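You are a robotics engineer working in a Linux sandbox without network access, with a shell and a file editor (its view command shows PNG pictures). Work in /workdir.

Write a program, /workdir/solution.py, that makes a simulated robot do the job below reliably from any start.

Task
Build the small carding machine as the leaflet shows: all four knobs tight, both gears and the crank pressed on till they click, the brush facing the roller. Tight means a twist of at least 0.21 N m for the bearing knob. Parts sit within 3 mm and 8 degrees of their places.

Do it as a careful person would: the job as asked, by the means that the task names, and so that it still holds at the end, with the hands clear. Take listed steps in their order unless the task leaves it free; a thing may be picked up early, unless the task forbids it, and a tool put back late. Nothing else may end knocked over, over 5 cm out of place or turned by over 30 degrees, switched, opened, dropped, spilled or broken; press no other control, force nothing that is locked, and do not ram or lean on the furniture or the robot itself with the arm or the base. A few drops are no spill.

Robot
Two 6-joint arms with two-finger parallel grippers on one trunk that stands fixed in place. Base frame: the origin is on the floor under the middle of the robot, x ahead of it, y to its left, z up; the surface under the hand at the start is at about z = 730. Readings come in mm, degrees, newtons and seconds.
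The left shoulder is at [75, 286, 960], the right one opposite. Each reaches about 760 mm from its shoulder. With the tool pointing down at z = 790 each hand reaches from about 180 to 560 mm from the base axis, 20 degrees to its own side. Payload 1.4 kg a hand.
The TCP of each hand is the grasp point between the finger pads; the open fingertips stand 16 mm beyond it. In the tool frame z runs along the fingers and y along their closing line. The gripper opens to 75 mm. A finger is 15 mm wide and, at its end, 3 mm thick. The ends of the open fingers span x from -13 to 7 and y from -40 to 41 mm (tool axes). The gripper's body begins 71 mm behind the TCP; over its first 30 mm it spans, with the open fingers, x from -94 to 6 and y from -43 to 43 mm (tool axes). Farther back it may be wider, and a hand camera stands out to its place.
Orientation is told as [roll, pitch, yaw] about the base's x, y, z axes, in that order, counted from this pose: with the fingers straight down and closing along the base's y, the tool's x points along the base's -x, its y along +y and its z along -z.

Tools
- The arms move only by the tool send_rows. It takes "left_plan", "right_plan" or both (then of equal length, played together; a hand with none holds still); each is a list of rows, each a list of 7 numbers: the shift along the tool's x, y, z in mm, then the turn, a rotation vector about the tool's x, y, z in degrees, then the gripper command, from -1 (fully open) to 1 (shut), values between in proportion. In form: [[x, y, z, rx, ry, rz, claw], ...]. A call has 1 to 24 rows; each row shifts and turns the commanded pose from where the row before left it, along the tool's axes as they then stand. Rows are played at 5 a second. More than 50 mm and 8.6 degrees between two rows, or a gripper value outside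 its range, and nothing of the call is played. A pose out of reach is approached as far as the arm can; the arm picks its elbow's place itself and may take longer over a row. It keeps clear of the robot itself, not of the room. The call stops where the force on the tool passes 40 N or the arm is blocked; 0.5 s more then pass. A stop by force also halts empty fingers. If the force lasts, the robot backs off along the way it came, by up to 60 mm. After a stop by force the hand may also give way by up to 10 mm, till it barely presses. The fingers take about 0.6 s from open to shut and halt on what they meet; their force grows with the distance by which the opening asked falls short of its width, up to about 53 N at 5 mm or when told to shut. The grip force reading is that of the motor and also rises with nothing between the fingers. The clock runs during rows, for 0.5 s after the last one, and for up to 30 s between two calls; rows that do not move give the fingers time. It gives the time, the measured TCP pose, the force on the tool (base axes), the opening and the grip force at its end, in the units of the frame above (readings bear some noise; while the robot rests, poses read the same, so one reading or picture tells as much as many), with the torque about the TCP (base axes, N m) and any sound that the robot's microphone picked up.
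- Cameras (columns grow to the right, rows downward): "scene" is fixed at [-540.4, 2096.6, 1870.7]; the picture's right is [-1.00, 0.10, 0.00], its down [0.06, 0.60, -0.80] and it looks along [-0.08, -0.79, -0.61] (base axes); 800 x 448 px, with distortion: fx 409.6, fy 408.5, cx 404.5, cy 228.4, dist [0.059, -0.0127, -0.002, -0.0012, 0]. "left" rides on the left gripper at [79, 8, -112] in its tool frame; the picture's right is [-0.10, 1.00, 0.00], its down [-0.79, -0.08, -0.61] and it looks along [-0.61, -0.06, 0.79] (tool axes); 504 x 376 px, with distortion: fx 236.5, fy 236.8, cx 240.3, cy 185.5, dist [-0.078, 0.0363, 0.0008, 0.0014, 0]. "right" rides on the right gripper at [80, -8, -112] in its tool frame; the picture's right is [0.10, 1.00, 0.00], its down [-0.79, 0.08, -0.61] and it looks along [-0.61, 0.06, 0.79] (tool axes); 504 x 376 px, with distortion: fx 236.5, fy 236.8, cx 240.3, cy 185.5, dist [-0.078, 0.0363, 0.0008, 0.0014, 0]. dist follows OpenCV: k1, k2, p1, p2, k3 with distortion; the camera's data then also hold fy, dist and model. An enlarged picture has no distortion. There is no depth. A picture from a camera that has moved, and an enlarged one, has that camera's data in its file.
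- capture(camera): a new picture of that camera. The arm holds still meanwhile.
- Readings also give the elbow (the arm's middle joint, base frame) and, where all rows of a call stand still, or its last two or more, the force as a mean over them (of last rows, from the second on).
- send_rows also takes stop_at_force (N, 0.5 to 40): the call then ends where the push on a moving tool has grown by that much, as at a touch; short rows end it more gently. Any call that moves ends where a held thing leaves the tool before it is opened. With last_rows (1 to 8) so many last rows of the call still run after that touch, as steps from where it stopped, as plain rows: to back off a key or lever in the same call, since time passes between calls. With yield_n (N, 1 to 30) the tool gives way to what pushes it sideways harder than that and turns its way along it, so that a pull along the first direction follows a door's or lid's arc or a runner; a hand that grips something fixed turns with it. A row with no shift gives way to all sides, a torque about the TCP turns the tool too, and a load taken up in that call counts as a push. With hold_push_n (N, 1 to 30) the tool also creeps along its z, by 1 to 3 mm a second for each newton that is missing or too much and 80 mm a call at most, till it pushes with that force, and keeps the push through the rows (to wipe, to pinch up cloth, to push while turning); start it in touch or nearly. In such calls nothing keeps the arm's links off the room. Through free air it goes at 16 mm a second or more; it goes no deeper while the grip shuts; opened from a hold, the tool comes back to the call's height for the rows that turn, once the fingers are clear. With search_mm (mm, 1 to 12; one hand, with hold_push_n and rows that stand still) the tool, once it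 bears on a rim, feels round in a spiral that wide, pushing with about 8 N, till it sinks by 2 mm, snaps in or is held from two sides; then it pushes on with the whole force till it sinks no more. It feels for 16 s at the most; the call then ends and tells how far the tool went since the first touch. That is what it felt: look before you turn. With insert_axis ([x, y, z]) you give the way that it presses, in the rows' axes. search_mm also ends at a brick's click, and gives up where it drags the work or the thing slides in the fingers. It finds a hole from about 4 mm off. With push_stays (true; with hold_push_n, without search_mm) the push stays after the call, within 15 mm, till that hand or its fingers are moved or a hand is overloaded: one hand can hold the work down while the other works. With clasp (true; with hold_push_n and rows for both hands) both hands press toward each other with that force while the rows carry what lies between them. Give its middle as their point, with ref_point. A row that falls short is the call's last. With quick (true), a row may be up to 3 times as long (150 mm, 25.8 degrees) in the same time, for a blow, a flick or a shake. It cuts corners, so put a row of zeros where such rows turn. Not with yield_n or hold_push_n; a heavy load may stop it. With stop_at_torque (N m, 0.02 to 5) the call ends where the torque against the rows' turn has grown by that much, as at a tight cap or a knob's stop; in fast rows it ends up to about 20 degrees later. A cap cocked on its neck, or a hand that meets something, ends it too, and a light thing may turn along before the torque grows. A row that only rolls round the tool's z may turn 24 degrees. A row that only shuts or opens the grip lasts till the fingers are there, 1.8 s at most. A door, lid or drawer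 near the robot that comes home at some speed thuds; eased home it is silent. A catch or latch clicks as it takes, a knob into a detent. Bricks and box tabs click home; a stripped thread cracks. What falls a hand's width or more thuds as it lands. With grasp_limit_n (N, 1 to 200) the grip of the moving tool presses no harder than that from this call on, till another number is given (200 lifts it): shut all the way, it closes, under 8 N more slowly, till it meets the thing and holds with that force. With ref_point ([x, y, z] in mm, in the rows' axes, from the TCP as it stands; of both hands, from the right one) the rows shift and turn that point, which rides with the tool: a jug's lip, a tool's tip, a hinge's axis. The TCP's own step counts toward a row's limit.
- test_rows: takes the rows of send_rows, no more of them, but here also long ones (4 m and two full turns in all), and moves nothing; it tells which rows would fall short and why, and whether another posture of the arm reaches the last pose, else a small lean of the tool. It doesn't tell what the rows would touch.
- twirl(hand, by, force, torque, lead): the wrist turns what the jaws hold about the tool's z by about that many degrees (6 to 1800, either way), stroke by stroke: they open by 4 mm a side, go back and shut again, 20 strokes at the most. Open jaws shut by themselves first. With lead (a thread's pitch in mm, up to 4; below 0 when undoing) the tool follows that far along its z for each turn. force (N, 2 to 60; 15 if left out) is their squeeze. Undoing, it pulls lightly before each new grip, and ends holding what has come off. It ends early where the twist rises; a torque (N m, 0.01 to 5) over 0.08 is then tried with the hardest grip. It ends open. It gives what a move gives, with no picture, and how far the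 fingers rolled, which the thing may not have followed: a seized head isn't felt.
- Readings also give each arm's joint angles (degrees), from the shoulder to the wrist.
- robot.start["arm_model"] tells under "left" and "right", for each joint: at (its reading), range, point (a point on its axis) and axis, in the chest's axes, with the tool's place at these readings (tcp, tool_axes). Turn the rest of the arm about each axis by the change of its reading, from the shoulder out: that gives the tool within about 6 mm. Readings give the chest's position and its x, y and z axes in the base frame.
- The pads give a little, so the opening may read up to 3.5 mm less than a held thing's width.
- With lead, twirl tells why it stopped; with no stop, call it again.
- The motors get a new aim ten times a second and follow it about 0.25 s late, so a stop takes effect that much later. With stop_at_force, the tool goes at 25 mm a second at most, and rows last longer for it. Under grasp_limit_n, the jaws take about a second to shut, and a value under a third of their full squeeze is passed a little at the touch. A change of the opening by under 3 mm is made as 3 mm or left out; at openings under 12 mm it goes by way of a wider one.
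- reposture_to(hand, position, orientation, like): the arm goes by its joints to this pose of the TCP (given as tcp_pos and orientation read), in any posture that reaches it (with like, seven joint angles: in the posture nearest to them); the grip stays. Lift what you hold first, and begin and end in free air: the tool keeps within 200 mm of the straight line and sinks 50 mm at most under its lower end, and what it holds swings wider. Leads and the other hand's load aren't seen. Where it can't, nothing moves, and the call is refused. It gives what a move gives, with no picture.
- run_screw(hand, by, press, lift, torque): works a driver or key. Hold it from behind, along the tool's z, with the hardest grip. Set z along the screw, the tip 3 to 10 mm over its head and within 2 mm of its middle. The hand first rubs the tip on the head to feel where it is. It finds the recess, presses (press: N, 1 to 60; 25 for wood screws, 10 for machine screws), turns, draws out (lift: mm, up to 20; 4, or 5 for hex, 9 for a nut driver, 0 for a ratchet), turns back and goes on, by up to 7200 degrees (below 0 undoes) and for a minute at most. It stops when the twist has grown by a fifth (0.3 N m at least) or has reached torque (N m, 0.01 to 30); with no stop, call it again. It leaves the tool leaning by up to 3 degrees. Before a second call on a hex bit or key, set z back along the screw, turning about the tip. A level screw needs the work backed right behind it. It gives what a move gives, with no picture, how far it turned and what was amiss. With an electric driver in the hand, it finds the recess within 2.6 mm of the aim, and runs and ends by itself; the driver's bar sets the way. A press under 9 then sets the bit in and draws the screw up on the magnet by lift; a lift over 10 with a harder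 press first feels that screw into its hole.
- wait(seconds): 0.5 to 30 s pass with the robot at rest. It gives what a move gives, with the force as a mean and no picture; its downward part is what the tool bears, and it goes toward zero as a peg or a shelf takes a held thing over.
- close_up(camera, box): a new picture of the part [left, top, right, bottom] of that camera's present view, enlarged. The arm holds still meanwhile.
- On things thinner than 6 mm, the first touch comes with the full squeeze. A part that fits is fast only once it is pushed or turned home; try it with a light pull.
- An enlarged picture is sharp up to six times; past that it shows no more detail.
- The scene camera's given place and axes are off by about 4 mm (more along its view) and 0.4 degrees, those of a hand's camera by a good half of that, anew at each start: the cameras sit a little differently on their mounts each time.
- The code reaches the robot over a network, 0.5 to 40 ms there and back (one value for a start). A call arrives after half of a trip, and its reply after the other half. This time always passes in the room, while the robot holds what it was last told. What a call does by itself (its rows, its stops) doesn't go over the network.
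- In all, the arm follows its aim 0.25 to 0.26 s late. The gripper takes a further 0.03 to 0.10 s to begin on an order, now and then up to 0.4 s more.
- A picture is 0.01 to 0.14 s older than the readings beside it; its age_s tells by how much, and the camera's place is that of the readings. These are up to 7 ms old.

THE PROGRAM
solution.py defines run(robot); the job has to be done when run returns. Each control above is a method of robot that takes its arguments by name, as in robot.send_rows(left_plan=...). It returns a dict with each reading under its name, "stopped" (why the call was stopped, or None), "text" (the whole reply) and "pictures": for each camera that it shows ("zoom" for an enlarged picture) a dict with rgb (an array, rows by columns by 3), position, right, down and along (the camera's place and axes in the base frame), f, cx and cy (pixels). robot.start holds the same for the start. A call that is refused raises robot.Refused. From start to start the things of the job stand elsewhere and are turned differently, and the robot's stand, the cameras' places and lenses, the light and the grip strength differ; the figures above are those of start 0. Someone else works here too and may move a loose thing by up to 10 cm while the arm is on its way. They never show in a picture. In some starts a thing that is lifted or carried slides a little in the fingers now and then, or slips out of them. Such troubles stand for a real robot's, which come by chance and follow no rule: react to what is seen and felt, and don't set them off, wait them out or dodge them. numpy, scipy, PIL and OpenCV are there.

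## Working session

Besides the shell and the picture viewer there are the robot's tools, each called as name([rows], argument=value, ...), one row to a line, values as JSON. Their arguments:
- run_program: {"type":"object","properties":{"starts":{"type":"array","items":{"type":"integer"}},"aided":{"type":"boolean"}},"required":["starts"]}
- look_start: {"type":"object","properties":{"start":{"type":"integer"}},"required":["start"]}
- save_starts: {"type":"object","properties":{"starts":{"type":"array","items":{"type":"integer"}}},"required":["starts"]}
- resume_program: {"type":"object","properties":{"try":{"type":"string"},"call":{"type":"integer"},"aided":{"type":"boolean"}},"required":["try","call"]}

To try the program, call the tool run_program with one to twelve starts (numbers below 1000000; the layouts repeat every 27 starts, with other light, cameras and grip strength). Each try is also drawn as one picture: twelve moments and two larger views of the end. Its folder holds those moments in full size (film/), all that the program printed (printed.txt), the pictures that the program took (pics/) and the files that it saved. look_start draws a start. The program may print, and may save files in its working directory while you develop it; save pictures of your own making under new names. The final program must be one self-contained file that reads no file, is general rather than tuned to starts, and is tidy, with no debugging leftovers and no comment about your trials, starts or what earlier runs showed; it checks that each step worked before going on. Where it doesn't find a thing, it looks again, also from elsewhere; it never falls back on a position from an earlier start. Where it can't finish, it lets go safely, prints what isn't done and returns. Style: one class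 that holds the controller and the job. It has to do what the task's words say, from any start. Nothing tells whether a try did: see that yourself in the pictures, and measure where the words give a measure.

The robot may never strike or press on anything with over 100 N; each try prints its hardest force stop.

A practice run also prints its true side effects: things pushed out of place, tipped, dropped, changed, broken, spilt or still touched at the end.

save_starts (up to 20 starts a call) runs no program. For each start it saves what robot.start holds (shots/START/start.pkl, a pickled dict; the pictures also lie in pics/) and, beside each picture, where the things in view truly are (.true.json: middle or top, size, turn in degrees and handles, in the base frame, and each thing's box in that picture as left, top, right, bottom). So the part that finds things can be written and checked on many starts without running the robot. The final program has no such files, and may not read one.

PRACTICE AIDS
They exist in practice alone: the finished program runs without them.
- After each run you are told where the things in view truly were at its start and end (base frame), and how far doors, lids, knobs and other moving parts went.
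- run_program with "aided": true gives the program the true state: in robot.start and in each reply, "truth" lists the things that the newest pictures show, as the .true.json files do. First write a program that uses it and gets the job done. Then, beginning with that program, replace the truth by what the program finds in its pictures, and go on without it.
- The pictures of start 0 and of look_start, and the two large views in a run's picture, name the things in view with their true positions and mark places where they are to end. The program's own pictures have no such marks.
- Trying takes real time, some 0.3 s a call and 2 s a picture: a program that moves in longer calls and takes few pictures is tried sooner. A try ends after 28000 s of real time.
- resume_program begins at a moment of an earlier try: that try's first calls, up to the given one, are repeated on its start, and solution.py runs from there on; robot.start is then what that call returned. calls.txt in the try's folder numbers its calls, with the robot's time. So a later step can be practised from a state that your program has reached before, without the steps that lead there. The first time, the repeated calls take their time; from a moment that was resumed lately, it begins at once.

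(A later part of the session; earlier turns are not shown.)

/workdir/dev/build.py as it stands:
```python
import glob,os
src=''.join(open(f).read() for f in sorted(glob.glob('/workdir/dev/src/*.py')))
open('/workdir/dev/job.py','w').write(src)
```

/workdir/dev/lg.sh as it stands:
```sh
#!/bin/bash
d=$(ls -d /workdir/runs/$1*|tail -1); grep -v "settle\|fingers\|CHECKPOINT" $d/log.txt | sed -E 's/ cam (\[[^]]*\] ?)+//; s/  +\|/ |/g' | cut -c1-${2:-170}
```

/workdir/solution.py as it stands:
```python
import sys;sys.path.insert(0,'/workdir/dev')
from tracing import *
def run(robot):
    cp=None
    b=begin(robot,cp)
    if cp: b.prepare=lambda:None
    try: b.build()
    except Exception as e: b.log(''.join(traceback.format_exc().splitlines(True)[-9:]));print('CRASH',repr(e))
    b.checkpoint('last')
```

```bash
cd /workdir; for r in 047 048; do grep -h "TROUBLE\|STOP\|ODD\|real\|> mount" runs/$r*/log.txt | grep -v "real" | cut -c1-170; grep real runs/$r*/log.txt | tail -1; done
```

```text
  20    27 > mount feed chute
  64   105 > mount far block
 117   165   TROUBLE the block is not seen in the fingers
 168   231 > mount near block
 215   283 > mount large roller
 260   329 > mount small roller
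 282   362   TROUBLE the small roller is not seen in the fingers
 302   407   TROUBLE the small roller is not seen in the fingers
 363   493 > mount far cap
 426   567 > mount near cap
 486   640 > mount far left washer
 493   660   TROUBLE the washer is not where it was
 531   714 > mount far right washer
 574   776 > mount near left washer
 612   832 > mount near right washer
 648   870 > mount far left knob
 741  1031   STOP left row 5 (left hand): the torque grew by the amount asked; the commanded F [-2.3 0.1 0.0] [-0.2 -0.2 0.2]  q [13.9 46.9 64.0 49.0 114.3 54.6]
 744  1033 > mount far right knob
 796  1100   TROUBLE the far right knob is not seen on its stud
 868  1232   TROUBLE the knob is not to be seen
1070  1520   TROUBLE the knob does not go in
1081  1548    STOP left  F [0.2 -0.8 0.1] [0.5 -0.3 0.7] ['left hand out of reach, approached as far as the arm can: row 3 (row 3: the arm would meet the other arm; short
1278  1812   TROUBLE the knob does not go in
1291  1845   STOP right row 7 (right hand): the arm was blocked; the commanded pose is now th F [1.3 0.1 0.9] [0.0 -0.1 -0.3]  q [62.6 34.5 81.2 5.2 76.5 -84.3]
1462  2068   TROUBLE the knob does not go in
1476  2102   STOP right row 7 (right hand): the arm was blocked; the commanded pose is now th F [-0.8 0.1 0.0] [-1.1 -0.5 0.6]  q [63.8 34.0 81.9 4.9 78.6 -82.3]
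1494  2135   STOP right row 7 (right hand): the arm was blocked; the commanded pose is now th F [0.2 0.3 0.1] [0.4 0.2 0.4]  q [64.7 33.0 83.6 3.9 79.8 -81.4]
1511  2169   STOP right row 7 (right hand): the arm was blocked; the commanded pose is now th F [-0.1 0.0 -0.8] [0.7 -0.8 0.0]  q [64.7 32.8 83.4 4.7 80.2 -81.3]
1652  2338   TROUBLE the knob does not go in
1652  2338  TROUBLE the far right knob could not be fitted
  36    74 > mount feed chute
 114   174 > mount far block
 159   222 > mount near block
 209   275 > mount large roller
 257   319 > mount small roller
 305   364 > mount far cap
 364   435 > mount near cap
 424   504 > mount far left washer
 464   550 > mount far right washer
 515   605 > mount near left washer
 554   666 > mount near right washer
 589   708 > mount far left knob
 675   858   STOP left row 13 (left hand): the torque grew by the amount asked; the commande F [0.7 -1.0 0.9] [-0.2 -1.0 0.6]  q [14.9 44.8 67.5 51.4 85.1 -7.8]
 678   860 > mount far right knob
 722   912   STOP right  F [1.2 -0.1 -0.6] [4.3 1.9 -2.1] ['right hand out of reach, approached as far as the arm can: row 8 (row 8: the arm would meet the other arm; sho
 727   918   STOP right  F [0.5 -0.3 0.2] [-2.9 -3.4 -0.7] ['right hand out of reach, approached as far as the arm can: row 8 (row 8: the arm would meet the other arm; sh
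 733   925   STOP right  F [0.9 -0.8 0.4] [1.8 0.4 -1.4] ['right hand out of reach, approached as far as the arm can: row 8 (row 8: the arm would meet the other arm; shor
 738   931   STOP right  F [1.3 0.0 0.2] [-0.8 -2.7 -0.7] ['right hand out of reach, approached as far as the arm can: row 8 (row 8: the arm would meet the other arm; sho
 744   938   STOP right  F [0.4 0.7 0.2] [-5.9 -3.7 1.7] ['right hand out of reach, approached as far as the arm can: row 8 (row 8: the arm would meet the other arm; shor
 750   945   STOP right  F [2.1 -0.2 0.0] [3.4 1.5 -0.9] ['right hand out of reach, approached as far as the arm can: row 8 (row 8: the arm would meet the other arm; shor
 755   952   STOP right  F [0.1 0.1 0.1] [-0.6 0.8 0.9] ['right hand out of reach, approached as far as the arm can: row 9 (row 9: the arm would meet the other arm; short
 761   958   STOP right  F [0.8 0.0 0.3] [-0.5 -0.3 1.0] ['right hand out of reach, approached as far as the arm can: row 8 (row 8: the arm would meet the other arm; shor
 768   966   STOP right  F [0.8 0.5 -0.6] [-1.1 -1.9 1.4] ['right hand out of reach, approached as far as the arm can: row 8 (row 8: the arm would meet the other arm; sho
 774   974   STOP right  F [0.1 -0.1 1.1] [-3.0 -3.1 -0.2] ['right hand out of reach, approached as far as the arm can: row 8 (row 8: the arm would meet the other arm; sh
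 780   980   STOP right  F [1.1 -0.2 0.6] [-3.6 -3.9 -0.8] ['right hand out of reach, approached as far as the arm can: row 8 (row 8: the arm would meet the other arm; sh
 785   987   STOP right  F [0.4 -0.1 -0.3] [-2.2 -2.7 0.5] ['right hand out of reach, approached as far as the arm can: row 8 (row 8: the arm would meet the other arm; sh
 792   994   STOP right  F [0.3 -0.3 0.6] [0.4 -0.6 0.1] ['right hand out of reach, approached as far as the arm can: row 8 (row 8: the arm would meet the other arm; shor
 798  1001   STOP right  F [1.0 -0.2 -0.3] [-1.8 -1.7 0.8] ['right hand out of reach, approached as far as the arm can: row 8 (row 8: the arm would meet the other arm; sh
 804  1010   STOP right  F [0.8 0.3 -0.2] [-2.6 -3.2 0.2] ['right hand out of reach, approached as far as the arm can: row 15 (row 15: the arm would meet the other arm; s
 809  1017   STOP right  F [0.9 0.1 0.4] [-2.8 -2.4 1.0] ['right hand out of reach, approached as far as the arm can: row 15 (row 15: the arm would meet the other arm; sh
 816  1026   STOP right  F [0.4 -0.5 0.3] [-0.6 -2.3 -1.2] ['right hand out of reach, approached as far as the arm can: row 15 (row 15: the arm would meet the other arm; 
 822  1035   STOP right  F [0.3 -0.1 0.1] [0.5 0.0 1.6] ['right hand out of reach, approached as far as the arm can: row 15 (row 15: the arm would meet the other arm; sho
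 828  1043   STOP right  F [0.3 -0.4 0.4] [-3.2 -2.6 0.4] ['right hand out of reach, approached as far as the arm can: row 15 (row 15: the arm would meet the other arm; s
 833  1050   STOP right  F [1.0 0.0 0.3] [-3.7 -3.4 -1.3] ['right hand out of reach, approached as far as the arm can: row 15 (row 15: the arm would meet the other arm; s
 839  1059   STOP right  F [0.3 -0.3 -0.2] [-2.6 -2.0 1.1] ['right hand out of reach, approached as far as the arm can: row 15 (row 15: the arm would meet the other arm; 
 845  1068   STOP right row 14 (right hand): the torque grew by the amount asked; the command F [1.8 -0.2 0.2] [1.1 1.4 2.5]  q [35.5 33.8 97.4 4.6 118.2 21.1]
 848  1071 > mount near left knob
 926  1216   STOP left row 14 (left hand): the torque grew by the amount asked; the commande F [-0.9 0.1 0.1] [0.1 -0.2 -0.6]  q [16.0 46.9 63.9 72.7 87.6 21.0]
 929  1219 > mount near right knob
1011  1375   STOP right row 16 (right hand): the torque grew by the amount asked; the command F [-1.5 -0.2 -0.2] [-3.0 -2.4 0.2]  q [33.7 45.8 64.2 60.0 92.4 0.2]
1014  1378 > mount large gear
1093       ODD send_rows {'heard': 'snap'}
1096  1472 > mount small gear
1150       ODD send_rows {'heard': 'snap'}
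1153  1545 > mount crank
1240       ODD send_rows {'heard': 'snap'}
1243  1670 > mount pick
1301  1743 > mount brush
runs/047_start25/log.txt:1346  1810 real 1637 {'close_up': 153, 'send_rows': 1217}grep: runs/048*/log.txt: No such file or directory
grep: runs/048*/log.txt: No such file or directory
```

```bash
cd /workdir; dev/lg.sh 047_start12 190 | awk '$1>=64 && $1<=365' | grep -v "real"
```

```text
  64   105   look#17 lr| frame 0.72/528 | chute 0.91/243 [0.0 0.0 0.0 0.0 0.0 0.0]
  64   105  offset short [0.1 0.4] entry 9 aside [0.4 0.5]
  64   105 > mount far block
  64   105  offset short [-50.5 -50.8] entry 47 aside [481.0 355.5]
  64   105  offset short [-50.6 -50.4] entry 47 aside [529.3 392.8]
  64   105  > inspect block
  67   110   look#18 l| frame 0.00/0 | block 0.92/246 [-0.8 -0.3 0.9 0.2 -0.2 0.4]
  69   114   look#19 l| frame 0.00/0 | block 0.86/287 [-0.1 0.3 -0.2 0.1 0.1 -0.2]
  69   114   find block True 0.87 [544.4 327.1 750.3] up [-0.0 -0.0 1.0]
  69   114  offset short [-65.6 -66.6] entry 47 aside [481.4 355.7]
  69   114  plan block 8.3 left at[-0.0 -9.6 11.5] z[0.0 0.6 -0.8]
  69   114  > grasp block
  73   121   look#20 l| frame 0.00/0 | block 0.88/174 [-0.9 0.2 0.5 -0.6 0.6 -0.1]
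  77   125   look#21 l| frame 0.00/0 | block 0.87/194 [0.1 0.0 -0.1 -0.4 -0.2 -0.0]
  81   128  look#22 l| frame 0.00/0 | block 0.94/130 [-0.4 0.2 -0.2 0.1 -0.0 -0.1]
  81   128  plan block 5.8 left at[0.3 -8.1 11.2] z[-0.0 0.6 -0.8]
  81   128  > engage block far block
  87   138   look#23 lr| frame 0.81/466 | block 0.87/221 [-0.6 -0.3 0.7 -0.6 -0.2 0.5]
  94   140   look#24 rrllr| frame 0.86/729 | block 0.88/574 [-0.1 -0.0 -0.3 -0.7 -0.0 0.5]
  99   150   stir 1.5 [-1.4 -0.3 2.8 -0.1 0.1 -0.1] -> [0.4 1.2 2.9 -0.2 0.2 0.2]
 101   156   stir 3 [-0.7 -0.9 3.0 -0.2 0.1 0.1] -> [-0.1 -0.6 2.9 -0.3 0.1 -0.1]
 104   157   look#25 lr| frame 0.77/454 | block 0.91/207 [0.0 -0.2 0.0 0.2 0.2 0.0]
 104   157   offset short [46.7 46.3] entry 47 aside [4.1 3.4]
 117   165   look#26 rrllr| frame 0.82/651 | block 0.42/570 [-0.1 -0.1 -0.1 0.0 0.0 0.0]
 117   165   look#27 rrllr| frame 0.81/664 | block 0.52/636 [7.8 -2.8 4.2 0.3 -0.3 0.0]
 117   165  > recover
 120   176   > find_frame
 122   179    look#28 r| frame 0.93/417 | block 0.00/0 [-0.0 -0.0 -0.0 -0.0 0.0 0.0]
 124   182    look#29 r| frame 0.96/352 | block 0.00/0 [0.0 0.0 0.0 -0.0 0.0 -0.0]
 124   182    frame at [-0.2 -0.2 0.1 0.1 -0.1 0.0]
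 124   182  offset short [131.7 219.0] entry 47 aside [386.9 416.9]
 125   182  look#30 l| frame 0.90/141 | block 0.37/146 [-0.0 0.0 -0.0 -0.0 -0.0 -0.0]
 125   182  look#31 l| frame 0.90/140 | block 0.92/119 [-7.4 2.6 -4.9 -0.2 0.3 0.4]
 125   182  plan block 13.6 left at[0.8 8.3 10.6] z[-0.0 -0.6 -0.8] right at[-0.0 -68.0 7.5] z[0.0 0.9 -0.5]
 125   182  > hand_over block
 127   194   > grasp block
 133   201    look#32 lr| frame 0.83/100 | block 0.94/139 [0.1 0.2 0.4 0.4 0.1 -0.6]
 137   204    look#33 lr| frame 0.84/69 | block 0.85/117 [0.1 -0.0 -0.1 0.0 0.1 0.0]
 143   209  look#34 r| frame 0.87/57 | block 0.87/11 [-0.4 -0.6 -0.6 0.7 0.0 0.5]
 143   209  plan block 2.3 right at[0.3 -67.0 6.2] z[-0.0 0.9 -0.5]
 143   209  > engage block far block
 148   217   look#35 lr| frame 0.73/464 | block 0.91/114 [2.9 1.6 -3.7 -0.5 0.0 -1.4]
 156   219   look#36 rrlllr| frame 0.75/1189 | block 0.82/335 [-1.4 0.8 1.7 -0.3 -0.1 0.2]
 163   226   look#37 lr| frame 0.69/516 | block 0.90/107 [0.3 -0.1 -0.2 0.1 -0.1 -0.2]
 163   226   offset short [39.0 39.5] entry 47 aside [0.3 0.4]
 164   229  > release block frame
 166   231  > review block far block
 168   231   look#38 lr| frame 0.71/596 | block 0.90/107 [0.0 0.0 0.0 0.0 0.0 0.0]
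 168   231  offset short [-0.2 0.7] entry 47 aside [0.6 0.6]
 168   231 > mount near block
 168   231  > inspect block
 170   236   look#39 l| frame 0.00/0 | block 0.94/250 [0.0 0.0 0.0 -0.1 -0.0 -0.0]
 172   238   look#40 l| frame 0.00/0 | block 0.88/292 [0.0 0.1 -0.1 -0.2 0.0 0.0]
 172   238   find block True 0.93 [544.4 375.5 750.7] up [-0.0 -0.0 1.0]
 172   238  offset short [-65.5 -65.6] entry 47 aside [532.0 351.1]
 172   238  plan block 2.8 left at[0.0 5.1 14.1] z[-0.0 -0.3 -0.9]
 172   238  > grasp block
 176   245   look#41 l| frame 0.81/16 | block 0.96/135 [-0.8 0.3 0.5 -0.4 0.2 0.0]
 184   251   look#42 l| frame 0.91/9 | block 0.95/153 [-0.6 0.3 -0.1 -0.1 -0.0 0.1]
 189   255  look#43 l| frame 0.92/13 | block 0.95/94 [0.2 -0.4 -0.4 0.2 0.0 -0.2]
 189   255  plan block 1.1 left at[0.4 4.1 14.1] z[0.0 -0.3 -0.9]
 189   255  > engage block near block
 196   269   look#44 lr| frame 0.87/312 | block 0.94/201 [-1.3 0.0 1.6 -0.9 -0.2 0.4]
 202   270   look#45 rrllr| frame 0.80/709 | block 0.88/545 [0.1 0.0 -0.5 -0.2 0.0 0.0]
 210   277   look#46 lr| frame 0.86/316 | block 0.95/182 [0.0 0.0 0.2 0.1 -0.1 0.1]
 210   277   offset short [40.6 40.2] entry 47 aside [1.0 0.8]
 211   280  > release block frame
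 213   283  > review block near block
 215   283   look#47 lr| frame 0.64/424 | block 0.95/182 [0.0 0.0 0.0 0.0 0.0 0.0]
 215   283  offset short [0.6 0.1] entry 47 aside [0.9 0.4]
 215   283 > mount large roller
 215   283  offset short [-16.8 -17.2] entry 6 aside [307.2 307.5]
 215   283  plan large roller 2.2 left at[0.0 -16.8 26.3] z[0.0 0.2 -1.0]
 215   283  > grasp large roller
 219   289   look#48 l| frame 0.84/60 | large roller 0.68/88 [-0.1 0.5 -0.0 -0.0 -0.4 -0.9]
 222   292   look#49 l| frame 0.77/24 | large roller 0.72/77 [0.0 -0.0 -0.3 -0.0 -0.0 -0.1]
 226   295  look#50 l| frame 0.80/22 | large roller 0.76/78 [0.8 -0.5 0.0 -0.2 0.7 0.4]
 226   295  plan large roller 1.4 left at[0.7 -16.7 25.9] z[-0.0 0.2 -1.0]
 226   295  > engage large roller large roller
 232   307   look#51 lr| frame 0.55/189 | large roller 0.59/98 [-0.4 0.1 0.0 0.0 -0.5 -0.4]
 245   313   look#52 rrlllr| frame 0.56/355 | large roller 0.73/427 [-0.2 0.1 -0.5 0.0 0.1 -0.2]
 252   324   stir 1.5 [0.2 -0.7 -1.4 -0.1 -0.2 0.1] -> [-0.2 0.5 -2.1 0.3 0.4 -0.0]
 255   325   look#53 lr| frame 0.57/203 | large roller 0.58/89 [0.4 0.1 0.2 -0.1 0.2 -0.0]
 255   325   offset short [-0.3 -0.2] entry 6 aside [1.2 1.1]
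 256   327  > release large roller frame
 258   329  > review large roller large roller
 260   329   look#54 lr| frame 0.42/335 | large roller 0.58/89 [0.0 0.0 0.0 0.0 0.0 0.0]
 260   329  offset short [-0.4 -0.5] entry 6 aside [1.1 1.1]
 260   329 > mount small roller
 260   329  offset short [-46.9 -47.1] entry 6 aside [284.2 284.0]
 260   329  plan small roller 11.2 left at[-64.0 4.5 5.3] z[0.5 -0.6 -0.7]
 260   329  > grasp small roller
 266   342   look#55 l| frame 0.61/84 | small roller 0.89/37 [0.6 -0.3 -0.5 0.0 0.7 -0.5]
 271   347   look#56 l| frame 0.37/47 | small roller 0.88/27 [0.1 -0.3 0.0 -0.1 -0.1 -0.3]
 276   350  look#57 l| frame 0.42/49 | small roller 0.85/4 [0.0 0.0 0.0 0.0 0.0 0.0]
 276   350  plan small roller 3.1 left at[-64.3 3.6 4.3] z[0.5 -0.6 -0.7]
 276   350  > engage small roller small roller
 282   362   look#58 lr| frame 0.79/170 | small roller 0.30/52 [0.0 0.0 0.0 0.0 0.0 0.0]
 282   362   look#59 lr| frame 0.80/170 | small roller 0.54/62 [-23.3 -0.6 6.5 0.5 -5.6 1.2]
 282   362  > recover
 285   372   > find_frame
 287   376    look#60 r| frame 0.90/261 | small roller 0.00/0 [0.0 -0.0 0.0 -0.0 -0.0 -0.0]
 289   378    look#61 r| frame 0.93/322 | small roller 0.00/0 [-0.0 -0.0 -0.0 -0.0 -0.0 -0.0]
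 289   378    frame at [-0.3 -0.2 0.1 0.0 -0.1 0.0]
 289   378  offset short [171.4 157.9] entry 6 aside [249.0 250.6]
 290   378  look#62 l| frame 0.89/91 | small roller 0.09/26 [-0.0 -0.0 0.0 0.0 -0.0 0.0]
 290   378  look#63 l| frame 0.89/89 | small roller 0.47/10 [5.5 -4.4 9.9 -1.2 7.3 2.5]
 290   378  > recover
 291   385   > find_frame
 293   389    look#64 r| frame 0.91/260 | small roller 0.00/0 [-0.0 0.0 0.0 0.0 0.0 -0.0]
 295   391    look#65 r| frame 0.91/257 | small roller 0.00/0 [-0.0 0.0 0.0 0.0 0.0 -0.0]
 295   391    frame at [-0.2 -0.1 0.1 -0.0 -0.1 0.1]
 295   391  offset short [164.8 141.3] entry 6 aside [247.7 249.4]
 296   391  look#66 l| frame 0.88/96 | small roller 0.43/25 [-0.0 -0.0 -0.0 0.0 -0.0 0.0]
 296   391  look#67 l| frame 0.88/97 | small roller 0.62/12 [-1.7 0.6 1.5 -0.5 -0.4 -0.4]
 296   391  plan small roller 0.5 left at[-90.5 1.3 9.1] z[0.5 -0.0 -0.9]
 296   391  > engage small roller small roller
 302   407   look#68 lr| frame 0.80/287 | small roller 0.31/67 [-0.0 0.0 -0.0 -0.0 0.0 -0.0]
 302   407   look#69 lr| frame 0.79/312 | small roller 0.35/55 [-0.0 -0.0 -0.0 0.0 0.0 -0.0]
 302   407  > recover
 305   418   > find_frame
 307   422    look#70 r| frame 0.93/266 | small roller 0.00/0 [0.0 0.0 0.0 0.0 -0.0 -0.0]
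 309   423    look#71 r| frame 0.91/258 | small roller 0.00/0 [0.0 0.0 0.0 0.0 -0.0 -0.0]
 309   423    frame at [-0.1 -0.3 0.1 0.1 -0.1 0.2]
 309   423   > put_down small roller
 311   430    look#72 l| frame 0.00/0 | small roller 0.58/26 [-8.6 3.8 -2.2 -0.8 -0.1 -1.7]
 313   432    > release small roller bench
 315   435  > inspect small roller
 318   438   look#73 l| frame 0.00/0 | small roller 0.09/138 [0.0 0.0 0.0 0.0 0.0 0.0]
 320   442   look#74 l| frame 0.00/0 | small roller 0.08/190 [0.0 0.0 0.0 0.0 0.0 0.0]
 320   442   find small roller True 0.78 [600.2 332.9 764.3] up [0.1 -0.5 -0.9]
 320   442  offset short [-50.4 -50.8] entry 6 aside [325.9 345.8]
 320   442  plan small roller 2.4 left at[0.0 19.0 -14.1] z[0.0 -0.6 0.8]
 320   442  > grasp small roller
 325   452   look#75 l| frame 0.00/0 | small roller 0.67/93 [0.4 -0.1 -0.1 -0.0 -0.9 0.5]
 328   455   look#76 l| frame 0.00/0 | small roller 0.65/65 [-0.1 0.4 0.7 0.9 -0.2 0.5]
 333   459  look#77 l| frame 0.00/0 | small roller 0.80/42 [-1.2 -0.0 -0.0 0.7 -1.1 0.1]
 333   459  plan small roller 1.3 left at[0.3 21.4 -17.7] z[-0.0 -0.6 0.8]
 333   459  > engage small roller small roller
 340   474   look#78 lr| frame 0.78/218 | small roller 0.72/83 [0.5 0.1 0.2 -1.0 0.5 0.3]
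 349   478   look#79 rrlr| frame 0.75/333 | small roller 0.73/339 [0.0 0.0 -0.1 0.1 -0.7 0.0]
 355   488   stir 1.5 [1.5 0.4 -0.3 -0.0 -0.2 -0.1] -> [-0.3 1.3 -2.9 0.3 0.5 0.1]
 358   489   look#80 lr| frame 0.82/214 | small roller 0.79/67 [0.2 0.0 0.4 -0.2 0.2 0.1]
 358   489   offset short [0.9 0.4] entry 6 aside [0.3 0.1]
 359   490  > release small roller frame
 361   493  > review small roller small roller
 363   493   look#81 lr| frame 0.79/311 | small roller 0.79/67 [0.0 0.0 0.0 0.0 0.0 0.0]
 363   493  offset short [0.6 0.1] entry 6 aside [0.7 1.1]
 363   493 > mount far cap
 363   493  offset short [-81.7 -81.8] entry 31 aside [334.6 452.5]
 363   493  offset short [-90.3 -79.5] entry 31 aside [381.6 529.7]
 363   493  > inspect cap
 365   498   look#82 r| frame 0.00/0 | cap 0.14/204 [0.0 0.0 0.0 0.0 0.0 0.0]
```

```bash
cd /workdir; ls; ls dev dev/src; wc -l dev/src/*.py; cat full.sh mk.sh; cat dev/lg.sh
```

```text
dev
full.sh
kin0.py
mk.sh
pics
runs
shots
solution.py
start0
stitch.py
tab.py
dev:
__pycache__
ba.py
base.py
body.py
build.py
c2.py
c3.py
cams22.pkl
col.py
dbg.py
e1.py
ed.py
feas.py
feas2.py
job.py
kin.py
kinfit.py
kinfit2.py
lg.sh
m1.pkl
m1.py
m2.pkl
m2.py
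m3.py
measure.py
o1
o2
see.py
sheet.py
src
st
t1.py
t10.py
t2.py
t3.py
t4.py
t5.py
t6.py
t7.py
t8.py
t9.py
tones.pkl
tracing.py
tri.py
truth.py
x1.py

dev/src:
a_geometry.py
b_shapes.py
c_kit.py
c_kit2.py
d_state.py
e_vision.py
f_finding.py
g_motion.py
h_planning.py
i_handling.py
i_screwing.py
i_tpress.py
j_job.py
   198 dev/src/a_geometry.py
   172 dev/src/b_shapes.py
   132 dev/src/c_kit.py
    97 dev/src/c_kit2.py
   166 dev/src/d_state.py
   257 dev/src/e_vision.py
   227 dev/src/f_finding.py
   305 dev/src/g_motion.py
   127 dev/src/h_planning.py
   223 dev/src/i_handling.py
    61 dev/src/i_screwing.py
    72 dev/src/i_tpress.py
   126 dev/src/j_job.py
  2163 total
#!/bin/bash
# whole job, traced; with RUN CP it goes on from a checkpoint
python3 /workdir/dev/build.py
if [ -z "$1" ]; then CP=None; else CP="'$(ls -d /workdir/runs/$1*|tail -1)/cp_$2.pkl'"; grep "CHECKPOINT ${2//_/ }\$" $(ls -d /workdir/runs/$1*|tail -1)/log.txt|tail -1; ls -d /workdir/runs/$1*|tail -1; fi
cat > /workdir/solution.py <<EOT
import sys;sys.path.insert(0,'/workdir/dev')
from tracing import *
def run(robot):
    cp=$CP
    b=begin(robot,cp)
    if cp: b.prepare=lambda:None
    try: b.build()
    except Exception as e: b.log(''.join(traceback.format_exc().splitlines(True)[-9:]));print('CRASH',repr(e))
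    b.checkpoint('last')
EOT
#!/bin/bash
# usage: mk.sh RUN CPNAME LASTSEAT [extra code file]
python3 /workdir/dev/build.py
if [ "$1" = new ]; then CP=None; else CP="'$(ls -d /workdir/runs/$1*|tail -1)/cp_$2.pkl'"; grep "CHECKPOINT ${2//_/ }\$" $(ls -d /workdir/runs/$1*|tail -1)/log.txt; ls -d /workdir/runs/$1*|tail -1; fi
cat > /workdir/solution.py <<EOT
import sys;sys.path.insert(0,'/workdir/dev')
from tracing import *
def run(robot):
    cp=$CP
    b=begin(robot,cp)
    try:
        if not cp: b.prepare()
        for p in b.seats[:$3]:
            if p.part is None: b.mount(p)
        b.checkpoint('end')
$( [ -n "$4" ] && sed 's/^/        /' $4 )
    except Exception as e: b.log(repr(e) if isinstance(e,Trouble) else ''.join(traceback.format_exc().splitlines(True)[-7:]));b.checkpoint('last')
EOT
#!/bin/bash
d=$(ls -d /workdir/runs/$1*|tail -1); grep -v "settle\|fingers\|CHECKPOINT" $d/log.txt | sed -E 's/ cam (\[[^]]*\] ?)+//; s/  +\|/ |/g' | cut -c1-${2:-170}
```

```bash
cd /workdir; cat dev/src/a_geometry.py dev/src/b_shapes.py
```

```text
"""Builds the small carding machine with two arms and their hand cameras.

Every thing on the bench is described by boxes and rods. A Kalman filter fits their edges to the
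pictures, and so keeps both the places of the things and the errors of the arms' readings up to date.
Grips and paths are chosen against the same shapes. Lengths are in mm, angles in degrees.
"""
import contextlib
import itertools
from types import SimpleNamespace

import cv2
import numpy as np
from scipy.ndimage import gaussian_filter1d, maximum_filter1d
from scipy.spatial import ConvexHull
from scipy.spatial.distance import cdist
from scipy.spatial.transform import Rotation

X, Y, Z = np.eye(3)
DOWN = np.diag([-1.0, 1.0, -1.0])
CUBE = np.array(list(itertools.product((-1.0, 1.0), repeat=3)))


# ---------------------------------------------------------------- poses

def spin(axis, degrees):
    """Rotation matrices about coordinate axis 0, 1 or 2."""
    angle = np.radians(degrees)
    i, j = (axis + 1) % 3, (axis + 2) % 3
    R = np.zeros(np.shape(angle) + (3, 3))
    R[..., axis, axis] = 1
    R[..., i, i] = R[..., j, j] = np.cos(angle)
    R[..., j, i] = np.sin(angle)
    R[..., i, j] = -np.sin(angle)
    return R


def pose(p=(0, 0, 0), R=np.eye(3)):
    T = np.zeros(np.broadcast_shapes(np.shape(p)[:-1], np.shape(R)[:-2]) + (4, 4))
    T[..., :3, :3], T[..., :3, 3], T[..., 3, 3] = R, p, 1
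    return T


def inverse(T):
    R = np.swapaxes(T[..., :3, :3], -1, -2)
    return pose(-(R @ T[..., :3, 3:])[..., 0], R)


def carry(T, points):
    """Points (n, 3) moved by one pose or by a stack of poses."""
    return np.asarray(points, float) @ np.swapaxes(T[..., :3, :3], -1, -2) + T[..., None, :3, 3]


def turning(vector):
    return Rotation.from_rotvec(vector, degrees=True).as_matrix()


def nudged(T, change):
    """The pose shifted by change[:3] and turned about its own origin by change[3:]."""
    change = np.asarray(change, float)
    return pose(T[..., :3, 3] + change[..., :3], turning(change[..., 3:]) @ T[..., :3, :3])


def shifted(T, shift):
    return pose(T[..., :3, 3] + shift, T[..., :3, :3])


def difference(A, B):
    """The change that nudges pose A into pose B."""
    turn = Rotation.from_matrix(B[..., :3, :3] @ np.swapaxes(A[..., :3, :3], -1, -2))
    return np.concatenate([B[..., :3, 3] - A[..., :3, 3], turn.as_rotvec(degrees=True)], -1)


def length(v):
    return np.sqrt((np.asarray(v) ** 2).sum(-1))


def unit(v):
    return v / np.maximum(length(v), 1e-9)[..., None]


def grid(*values):
    return [g.ravel() for g in np.meshgrid(*values, indexing='ij')]


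def twists(origin, axes=np.eye(3)):
    """Columns: motion at the base origin for unit shifts along, then unit turns about, the axes."""
    turns = np.radians(axes.T)
    return np.block([[axes, np.cross(origin, turns).T], [np.zeros((3, 3)), turns.T]])


# ---------------------------------------------------------------- arms

SIDE = {'left': 1, 'right': -1}
OTHER = {'left': 'right', 'right': 'left'}
JOINT_LOW = np.array([-148, -88, 2, -88, 2, -118.0])
JOINT_HIGH = np.array([173, 118, 175, 88, 178, 118.0])
SHOULDER = np.array([60, 300, 960.0])
SHOULDER_OUT, UPPER_ARM, FOREARM, WRIST = 20, 264, np.array([245, 0, 60.0]), 74
WRIST_TO_TCP = np.array([44, 0, 166.3])
FULL_OPENING = 75
STIFFNESS = np.radians([80, 80, 80, 10, 10, 10])  # N m for each degree that a joint is held off its aim


def forward(hand, q):
    """Tool poses for joint angles (..., 6), with a point on each joint's axis and those axes."""
    side, q = SIDE[hand], np.moveaxis(np.asarray(q, float), -1, 0)
    swing = spin(2, -side * q[0])
    upper = swing @ spin(1, q[1])
    fore = upper @ spin(1, q[2] - 90)
    pitch = fore @ spin(1, q[3])
    yaw = pitch @ spin(2, side * (q[4] - 90))
    R = yaw @ spin(0, -side * q[5]) @ spin(1, 90)
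    base = SHOULDER * [1, side, 1] + 0 * swing[..., 0]
    shoulder = base + SHOULDER_OUT * swing[..., 0]
    elbow = shoulder + UPPER_ARM * upper[..., 2]
    wrist = elbow + fore @ FOREARM
    centre = wrist + WRIST * pitch[..., 0]
    points = np.stack([base, shoulder, elbow, wrist, centre, centre], -2)
    across = swing[..., 1]
    axes = np.stack([-side * swing[..., 2], across, across, across, side * pitch[..., 2], -side * yaw[..., 0]], -2)
    return pose(centre + R @ WRIST_TO_TCP, R), points, axes


def backward(hand, T):
    """Joint angles for tool poses, and how much room (about mm) is left to the limits of the arm."""
    side, R = SIDE[hand], T[..., :3, :3]
    centre = T[..., :3, 3] - R @ WRIST_TO_TCP - SHOULDER * [1, side, 1]
    swing = np.degrees(np.arctan2(centre[..., 1], centre[..., 0]))
    M = spin(2, -swing) @ R @ spin(1, -90)
    pitch = np.arctan2(-M[..., 2, 0], M[..., 0, 0])
    yaw = np.degrees(np.arcsin(np.clip(M[..., 1, 0], -1, 1)))
    roll = np.degrees(np.arctan2(-M[..., 1, 2], M[..., 1, 1]))
    out = length(centre[..., :2]) - SHOULDER_OUT - WRIST * np.cos(pitch)
    up = centre[..., 2] + WRIST * np.sin(pitch)
    span, a, b = np.hypot(out, up), UPPER_ARM, length(FOREARM)
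    lean = np.degrees(np.arctan2(out, up) - np.arccos(np.clip((a * a + span ** 2 - b * b) / (2 * a * span), -1, 1)))
    bend = np.degrees(np.arccos(np.clip((span ** 2 - a * a - b * b) / (2 * a * b), -1, 1))
                      + np.arctan2(FOREARM[2], FOREARM[0]))
    q = np.stack([-side * swing, lean, bend, np.degrees(pitch) - lean - bend + 90, 90 + side * yaw, -side * roll], -1)
    return q, np.minimum(a + b - span, slack(q))


def slack(q):
    """How much room (about mm) joint angles leave to the stretched arm and to the joints' limits."""
    free = np.minimum(q - JOINT_LOW, JOINT_HIGH - q) - [6, 6, 0, 6, 20, 6]
    bend = np.radians(q[..., 2]) - np.arctan2(FOREARM[2], FOREARM[0])
    return np.minimum((UPPER_ARM + length(FOREARM)) * (1 - np.cos(np.maximum(bend, 0) / 2)), 4 * free.min(-1))


def weight_torques(hand, q):
    """Rough torque (N m) of the arm's own weight about each joint."""
    tool, points, axes = forward(hand, q)
    links = (points[..., 1:5, :] + points[..., 2:6, :]) / 2
    centres = np.concatenate([links, carry(tool, [[-35, 0, -90]])], -2)
    newtons = np.array([14, 10, 4.5, 4, 7.0])
    beyond = np.arange(5) >= np.arange(6)[:, None] - 1
    arms = ((centres[..., None, :, :] - points[..., None, :]) * (newtons * beyond)[..., None]).sum(-2)
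    return (np.cross(arms, -Z) * axes).sum(-1) / 1000


def hand_outline(opening):
    """Convex pieces of a hand in its tool frame, as corner points."""
    finger = np.array([[7.5, 0, 17], [7.5, 4, 17], [-7.5, 0, 17], [-7.5, 4, 17], [8, 0, -66], [8, 27, -66],
                       [8, 25, -48], [-58, 0, -41], [-58, 20, -41], [-58, 0, -66]]) + [0, opening / 2 - 0.5, 0]
    knuckle = np.array(list(itertools.product((-95, -50), (opening / 2 - 12, opening / 2 + 20), (-52, -66))))
    body = np.array(list(itertools.product((-95, 8), (-48, 48), (-62, -100))))
    return [finger, finger * [1, -1, 1], knuckle, knuckle * [1, -1, 1], body]


def hand_spheres():
    """Spheres (x, y, z, radius, finger side) that fill a shut hand in its tool frame."""
    rows = [(14, 1.8, (-5, 0, 5)), (7, 2.4, (-10, -3, 4.5)), (-1, 3.2, (-17, -7, 4)), (-10, 4.2, (-24, -15, -6, 3)),
            (-22, 6.5, (-33, -21, -10, 1)), (-36, 9.5, (-43, -28, -14, -2)), (-52, 12.5, (-50, -35, -20, -5))]
    spheres = [(x, side * r, z, r, side) for z, r, xs in rows for x in xs for side in (1, -1)]
    spheres += [(x, side * 6, -63, 13, side) for x in (-82, -66) for side in (1, -1)]
    spheres += [(x, y, -78, 16, 0) for x in (-79, -55, -31, -8) for y in (-29, 0, 29)]
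    spheres += [(-44, 0, z, 32, 0) for z in (-110, -140, -170, -195)] + [(-81, 0, -102, 19, 0)]
    spheres += [(x, 0, -125, 12, 0) for x in (0, 20, 40, 60)] + [(89, y, -122, 17, 0) for y in (-8, 8)]
    return np.array(spheres, float)


HAND_SPHERES = hand_spheres()


def hand_centres(opening):
    return HAND_SPHERES[:, :3] + np.multiply.outer(opening, HAND_SPHERES[:, 4:] * Y / 2)


def arm_spheres(hand, q):
    """Centres and radii of spheres round the links, from the wrist back to the shoulder."""
    _, points, axes = forward(hand, q)
    shoulder, elbow, wrist, centre = (points[..., k, :] for k in (1, 2, 3, 4))
    centres = [centre + 72 * SIDE[hand] * axes[..., 4, :]] + [wrist + s * (centre - wrist) for s in (0, 0.6)]
    centres += [wrist + s * (elbow - wrist) for s in (0.25, 0.5, 0.75, 1)]
    centres += [elbow + s * (shoulder - elbow) for s in (0.25, 0.5, 0.75)]
    return np.stack(centres, -2), np.array([44, 44, 44, 42, 45, 50, 55, 50, 50, 50.0])


# ---------------------------------------------------------------- shapes

# The tones of each stuff where it faces the light, where it is in shade, and their spread.
STUFFS = {
    'board': ((4.61, -0.09, 0.15), (4.00, -0.07, 0.14), (0.25, 0.035, 0.03)),
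    'bench': ((4.89, 0.35, 0.54), (4.40, 0.38, 0.56), (0.22, 0.05, 0.09)),
    'oak': ((5.09, 0.27, 0.49), (4.62, 0.34, 0.59), (0.26, 0.07, 0.07)),
    'pale': ((5.29, 0.13, 0.33), (4.71, 0.24, 0.44), (0.25, 0.065, 0.06)),
    'cream': ((5.43, 0.03, 0.18), (4.93, 0.13, 0.30), (0.22, 0.05, 0.08)),
    'brown': ((4.57, 0.36, 0.31), (3.92, 0.37, 0.39), (0.26, 0.055, 0.06)),
    'red': ((4.65, 0.84, 0.32), (4.07, 0.85, 0.40), (0.30, 0.11, 0.08)),
    'yellow': ((4.85, 0.25, 1.00), (4.61, 0.29, 1.29), (0.30, 0.07, 0.28)),
    'brass': ((4.95, 0.23, 0.80), (4.07, 0.38, 1.09), (0.36, 0.13, 0.25)),
    'black': ((4.35, 0.05, 0.06), (3.65, 0.08, 0.13), (0.36, 0.055, 0.055)),
    'steel': ((5.05, 0.08, 0.10), (4.60, 0.18, 0.27), (0.33, 0.08, 0.12)),
    'card': ((5.02, -0.06, 0.02), (4.65, 0.01, 0.09), (0.28, 0.045, 0.045)),
    'label': ((4.50, -0.10, 0.30), (4.10, -0.22, 0.43), (0.35, 0.12, 0.10)),
    'hole': ((4.30, 0.30, 0.45), (3.30, 0.30, 0.45), (0.55, 0.20, 0.30)),
    'any': ((5.00, 0.15, 0.20), (4.20, 0.25, 0.35), (0.70, 0.30, 0.40)),
}
STUFF = {name: k for k, name in enumerate(STUFFS)}
STUFF_TONES, STUFF_SPREAD = np.split(np.float32(list(STUFFS.values())), [2], axis=1)
UNMIX = np.float32(np.linalg.cholesky(np.linalg.inv([[1, -0.3, -0.3], [-0.3, 1, 0.55], [-0.3, 0.55, 1]])))
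BOARD_COLOUR = np.array([90, 100, 85.0])


def tones(rgb):
    """Brightness and two hues of colours, on a logarithmic scale."""
    r, g, b = np.moveaxis(np.log(np.asarray(rgb, np.float32) + 10), -1, 0)
    return np.stack([(r + g + b) / 3, r - g, g - b], -1)


def mismatch(tone, stuff):
    """Squared distances of tones from a stuff in the light and in shade (the last axis)."""
    off = (tone[..., None, :] - STUFF_TONES[stuff]) / STUFF_SPREAD[stuff]
    return (np.square(off.reshape(-1, 3) @ UNMIX) @ np.ones(3, np.float32)).reshape(off.shape[:-1])


def box(stuff, x, y, z, fillet=0.8, sharp=1.0):
    """A box between the limits x, y, z; sharp tells how far its edges can be trusted (0: not drawn)."""
    low, high = np.array([x, y, z], float).T
    return SimpleNamespace(stuff=STUFF[stuff], axis=-1, low=low, high=high, fillet=fillet, sharp=sharp)


def rod(stuff, axis, centre, radius, ends, fillet=0.4, sharp=1.0):
    """A cylinder along a coordinate axis; centre holds the other two coordinates."""
    limits = [(c - radius, c + radius) for c in centre]
    limits.insert(axis, ends)
    shape = box(stuff, *limits, fillet, sharp)
    shape.axis = axis
    return shape


def mark(at):
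    """Limits of a shape without thickness, such as a label or the mouth of a hole."""
    return at - 0.05, at + 0.05


def edge_samples(shape):
    """Yields each edge as points, tangents, the normals of its two faces, and the radius it is rounded to."""
    middle, half = (shape.low + shape.high) / 2, (shape.high - shape.low) / 2
    flat = half.min() < 0.2
    fillet = 0 if flat else shape.fillet
    axes = np.eye(3)

    def along(a):
        count = int(np.clip(2 * half[a] / 0.8, 2, 200))
        return middle + np.outer(np.linspace(-1, 1, count) * max(half[a] - fillet - 0.6, 0.1), axes[a])

    if shape.axis < 0:
        for a, s, t in itertools.product(range(3), (-1, 1), (-1, 1)):
            i, j = (a + 1) % 3, (a + 2) % 3
            if half[a] < 1 or (half[i] < 0.2 and s < 0) or (half[j] < 0.2 and t < 0):
                continue
            m, n = s * axes[i], t * axes[j]
            points = along(a) + m * (half[i] - fillet) + n * (half[j] - fillet)
            if flat:
                m = n = m if half[j] < 0.2 else n
            yield points, axes[a], m, n, fillet
        return
    a, i, j = shape.axis, (shape.axis + 1) % 3, (shape.axis + 2) % 3
    angle = np.linspace(0, 2 * np.pi, int(np.clip(8 * half[i], 24, 200)), endpoint=False)
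    outward = np.outer(np.cos(angle), axes[i]) + np.outer(np.sin(angle), axes[j])
    for end in (1,) if flat else (1, -1):
        points = middle + outward * (half[i] - fillet) + end * axes[a] * (half[a] - fillet)
        yield points, np.cross(axes[a], outward), outward, outward if flat else end * axes[a], fillet
    if half[a] > 1:
        for way in (1, -1):
            yield along(a), way * axes[a], np.zeros(3), np.zeros(3), half[i]


def skin_samples(shape, spacing):
    """Yields each face as points, their normals and the area that each stands for."""
    middle, half = (shape.low + shape.high) / 2, (shape.high - shape.low) / 2
    cells = np.clip(np.rint(2 * half / spacing), 1 if shape.axis < 0 else 2, 60)
    for a, side in itertools.product(range(3), (-1, 1)):
        spots = np.stack(grid(*[[side] if k == a else (2 * np.arange(n) + 1) / n - 1 for k, n in enumerate(cells)]), 1)
        normals = np.tile(side * np.eye(3)[a], (len(spots), 1))
        if shape.axis >= 0:
            radial = spots * (np.arange(3) != shape.axis)
            spots += unit(radial) * np.abs(radial).max(1, keepdims=True) - radial
            normals = normals if a == shape.axis else unit(radial)
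        yield middle + spots * half, normals, np.full(len(spots), 4 * half.prod() / half[a] / len(spots))


def make_model(shapes, guises=(np.eye(3),), **traits):
    """Tables of a rigid thing's shapes, edges and skin; guises are turns after which it looks much the same."""
    model = SimpleNamespace(shapes=shapes, guises=guises, **traits)
    low, high = np.array([s.low for s in shapes]), np.array([s.high for s in shapes])
    model.middle, model.half = (low + high) / 2, (high - low) / 2
    model.stuff = np.array([s.stuff for s in shapes])
    model.round = np.array([(np.arange(3) != s.axis) & (s.axis >= 0) for s in shapes], float)
    model.radius = (model.half * model.round).max(1)
    model.solid = model.half.min(1) > 0.2
    model.centre, model.extent = (low.min(0) + high.max(0)) / 2, (high.max(0) - low.min(0)) / 2
    edges = [(k, s, *edge) for k, s in enumerate(shapes) if s.sharp for edge in edge_samples(s)]
    columns = []
    for number, (k, shape, points, tangent, m, n, radius) in enumerate(edges):
        step = length(points[1] - points[0])
        vectors = [np.broadcast_to(v, points.shape) for v in (points, tangent, m, n)]
        numbers = (radius, step, shape.sharp, k, number, np.arange(len(points)))
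        columns.append(vectors + [np.broadcast_to(v, len(points)) for v in numbers])
    names = 'point tangent first second radius step sharp shape edge place'.split()
    model.edges = {name: np.concatenate(column) for name, column in zip(names, zip(*columns))}
    beside = distance(model, model.edges['point'] + 1.2 * model.edges['first'])
    inlaid = (model.edges['radius'] > 0) | (model.edges['sharp'] == 1) | (beside < 0.3)
    model.edges = {name: column[inlaid] for name, column in model.edges.items()}
    model.hull = np.concatenate([
        (points + radius * (m + n))[np.unique(np.linspace(0, len(points) - 1, len(points) // 10 + 2).astype(int))]
        for s, solid in zip(shapes, model.solid) if solid for points, _, m, n, radius in edge_samples(s) if m.any()])
    model.hull = model.hull[np.unique(np.rint(model.hull / 2), axis=0, return_index=True)[1]]
    coloured = [s for s, solid in zip(shapes, model.solid) if s.stuff == STUFF['board']
                or solid and s.stuff not in (STUFF['any'], STUFF['bench'])]
    spacing = np.sqrt(sum(area.sum() for s in coloured for _, _, area in skin_samples(s, 99)) / 400)
    faces = [(*face, np.full(len(face[0]), s.stuff)) for s in coloured for face in skin_samples(s, spacing)]
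    point, normal, area, stuff = map(np.concatenate, zip(*faces))
    bare = distance(model, point + 0.5 * normal) > 0
    model.skin = SimpleNamespace(point=point[bare], normal=normal[bare], area=area[bare], stuff=stuff[bare])
    model.cloud = np.r_[model.hull[::len(model.hull) // 150 + 1], model.skin.point[::5]]
    return model


def cast(model, origin, rays):
    """For rays from one origin: how many ray lengths ahead each shape is entered (inf: missed)."""
    offset = origin - model.middle
    with np.errstate(all='ignore'):
        slope = 1 / np.where(np.abs(rays) < 1e-9, 1e-9, rays)[:, None]
        centre, spread = -offset * slope, model.half * np.abs(slope)
        enter, leave = (centre - spread).max(2), (centre + spread).min(2)
        a, b = rays ** 2 @ model.round.T, rays @ (offset * model.round).T
        root = np.sqrt(b * b - a * ((offset ** 2 * model.round).sum(1) - model.radius ** 2))
        enter = np.where(model.radius > 0, np.maximum(enter, (-b - root) / a), enter)
        leave = np.where(model.radius > 0, np.minimum(leave, (-b + root) / a), leave)
        return np.where((enter < leave) & (enter > 0), enter, np.inf)


def distance(model, points, beyond=90.0):
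    """Signed distance of points (n, 3) to the solid shapes of a model, as far as it is less than beyond."""
    nearest = np.full(len(points), beyond)
    x, y, z = np.ascontiguousarray(points.T)
    for k in np.flatnonzero(model.solid):
        middle, half = model.middle[k], model.half[k]
        near = np.flatnonzero((np.abs(z - middle[2]) < half[2] + beyond) & (np.abs(y - middle[1]) < half[1] + beyond)
                              & (np.abs(x - middle[0]) < half[0] + beyond))
        offset = points[near] - middle
        gap = np.abs(offset) - half
        if model.radius[k]:
            gap = np.stack([length(offset * model.round[k]) - model.radius[k], gap[:, model.round[k].argmin()]], 1)
        nearest[near] = np.minimum(nearest[near], length(np.maximum(gap, 0)) + np.minimum(gap.max(1), 0))
    return nearest
```

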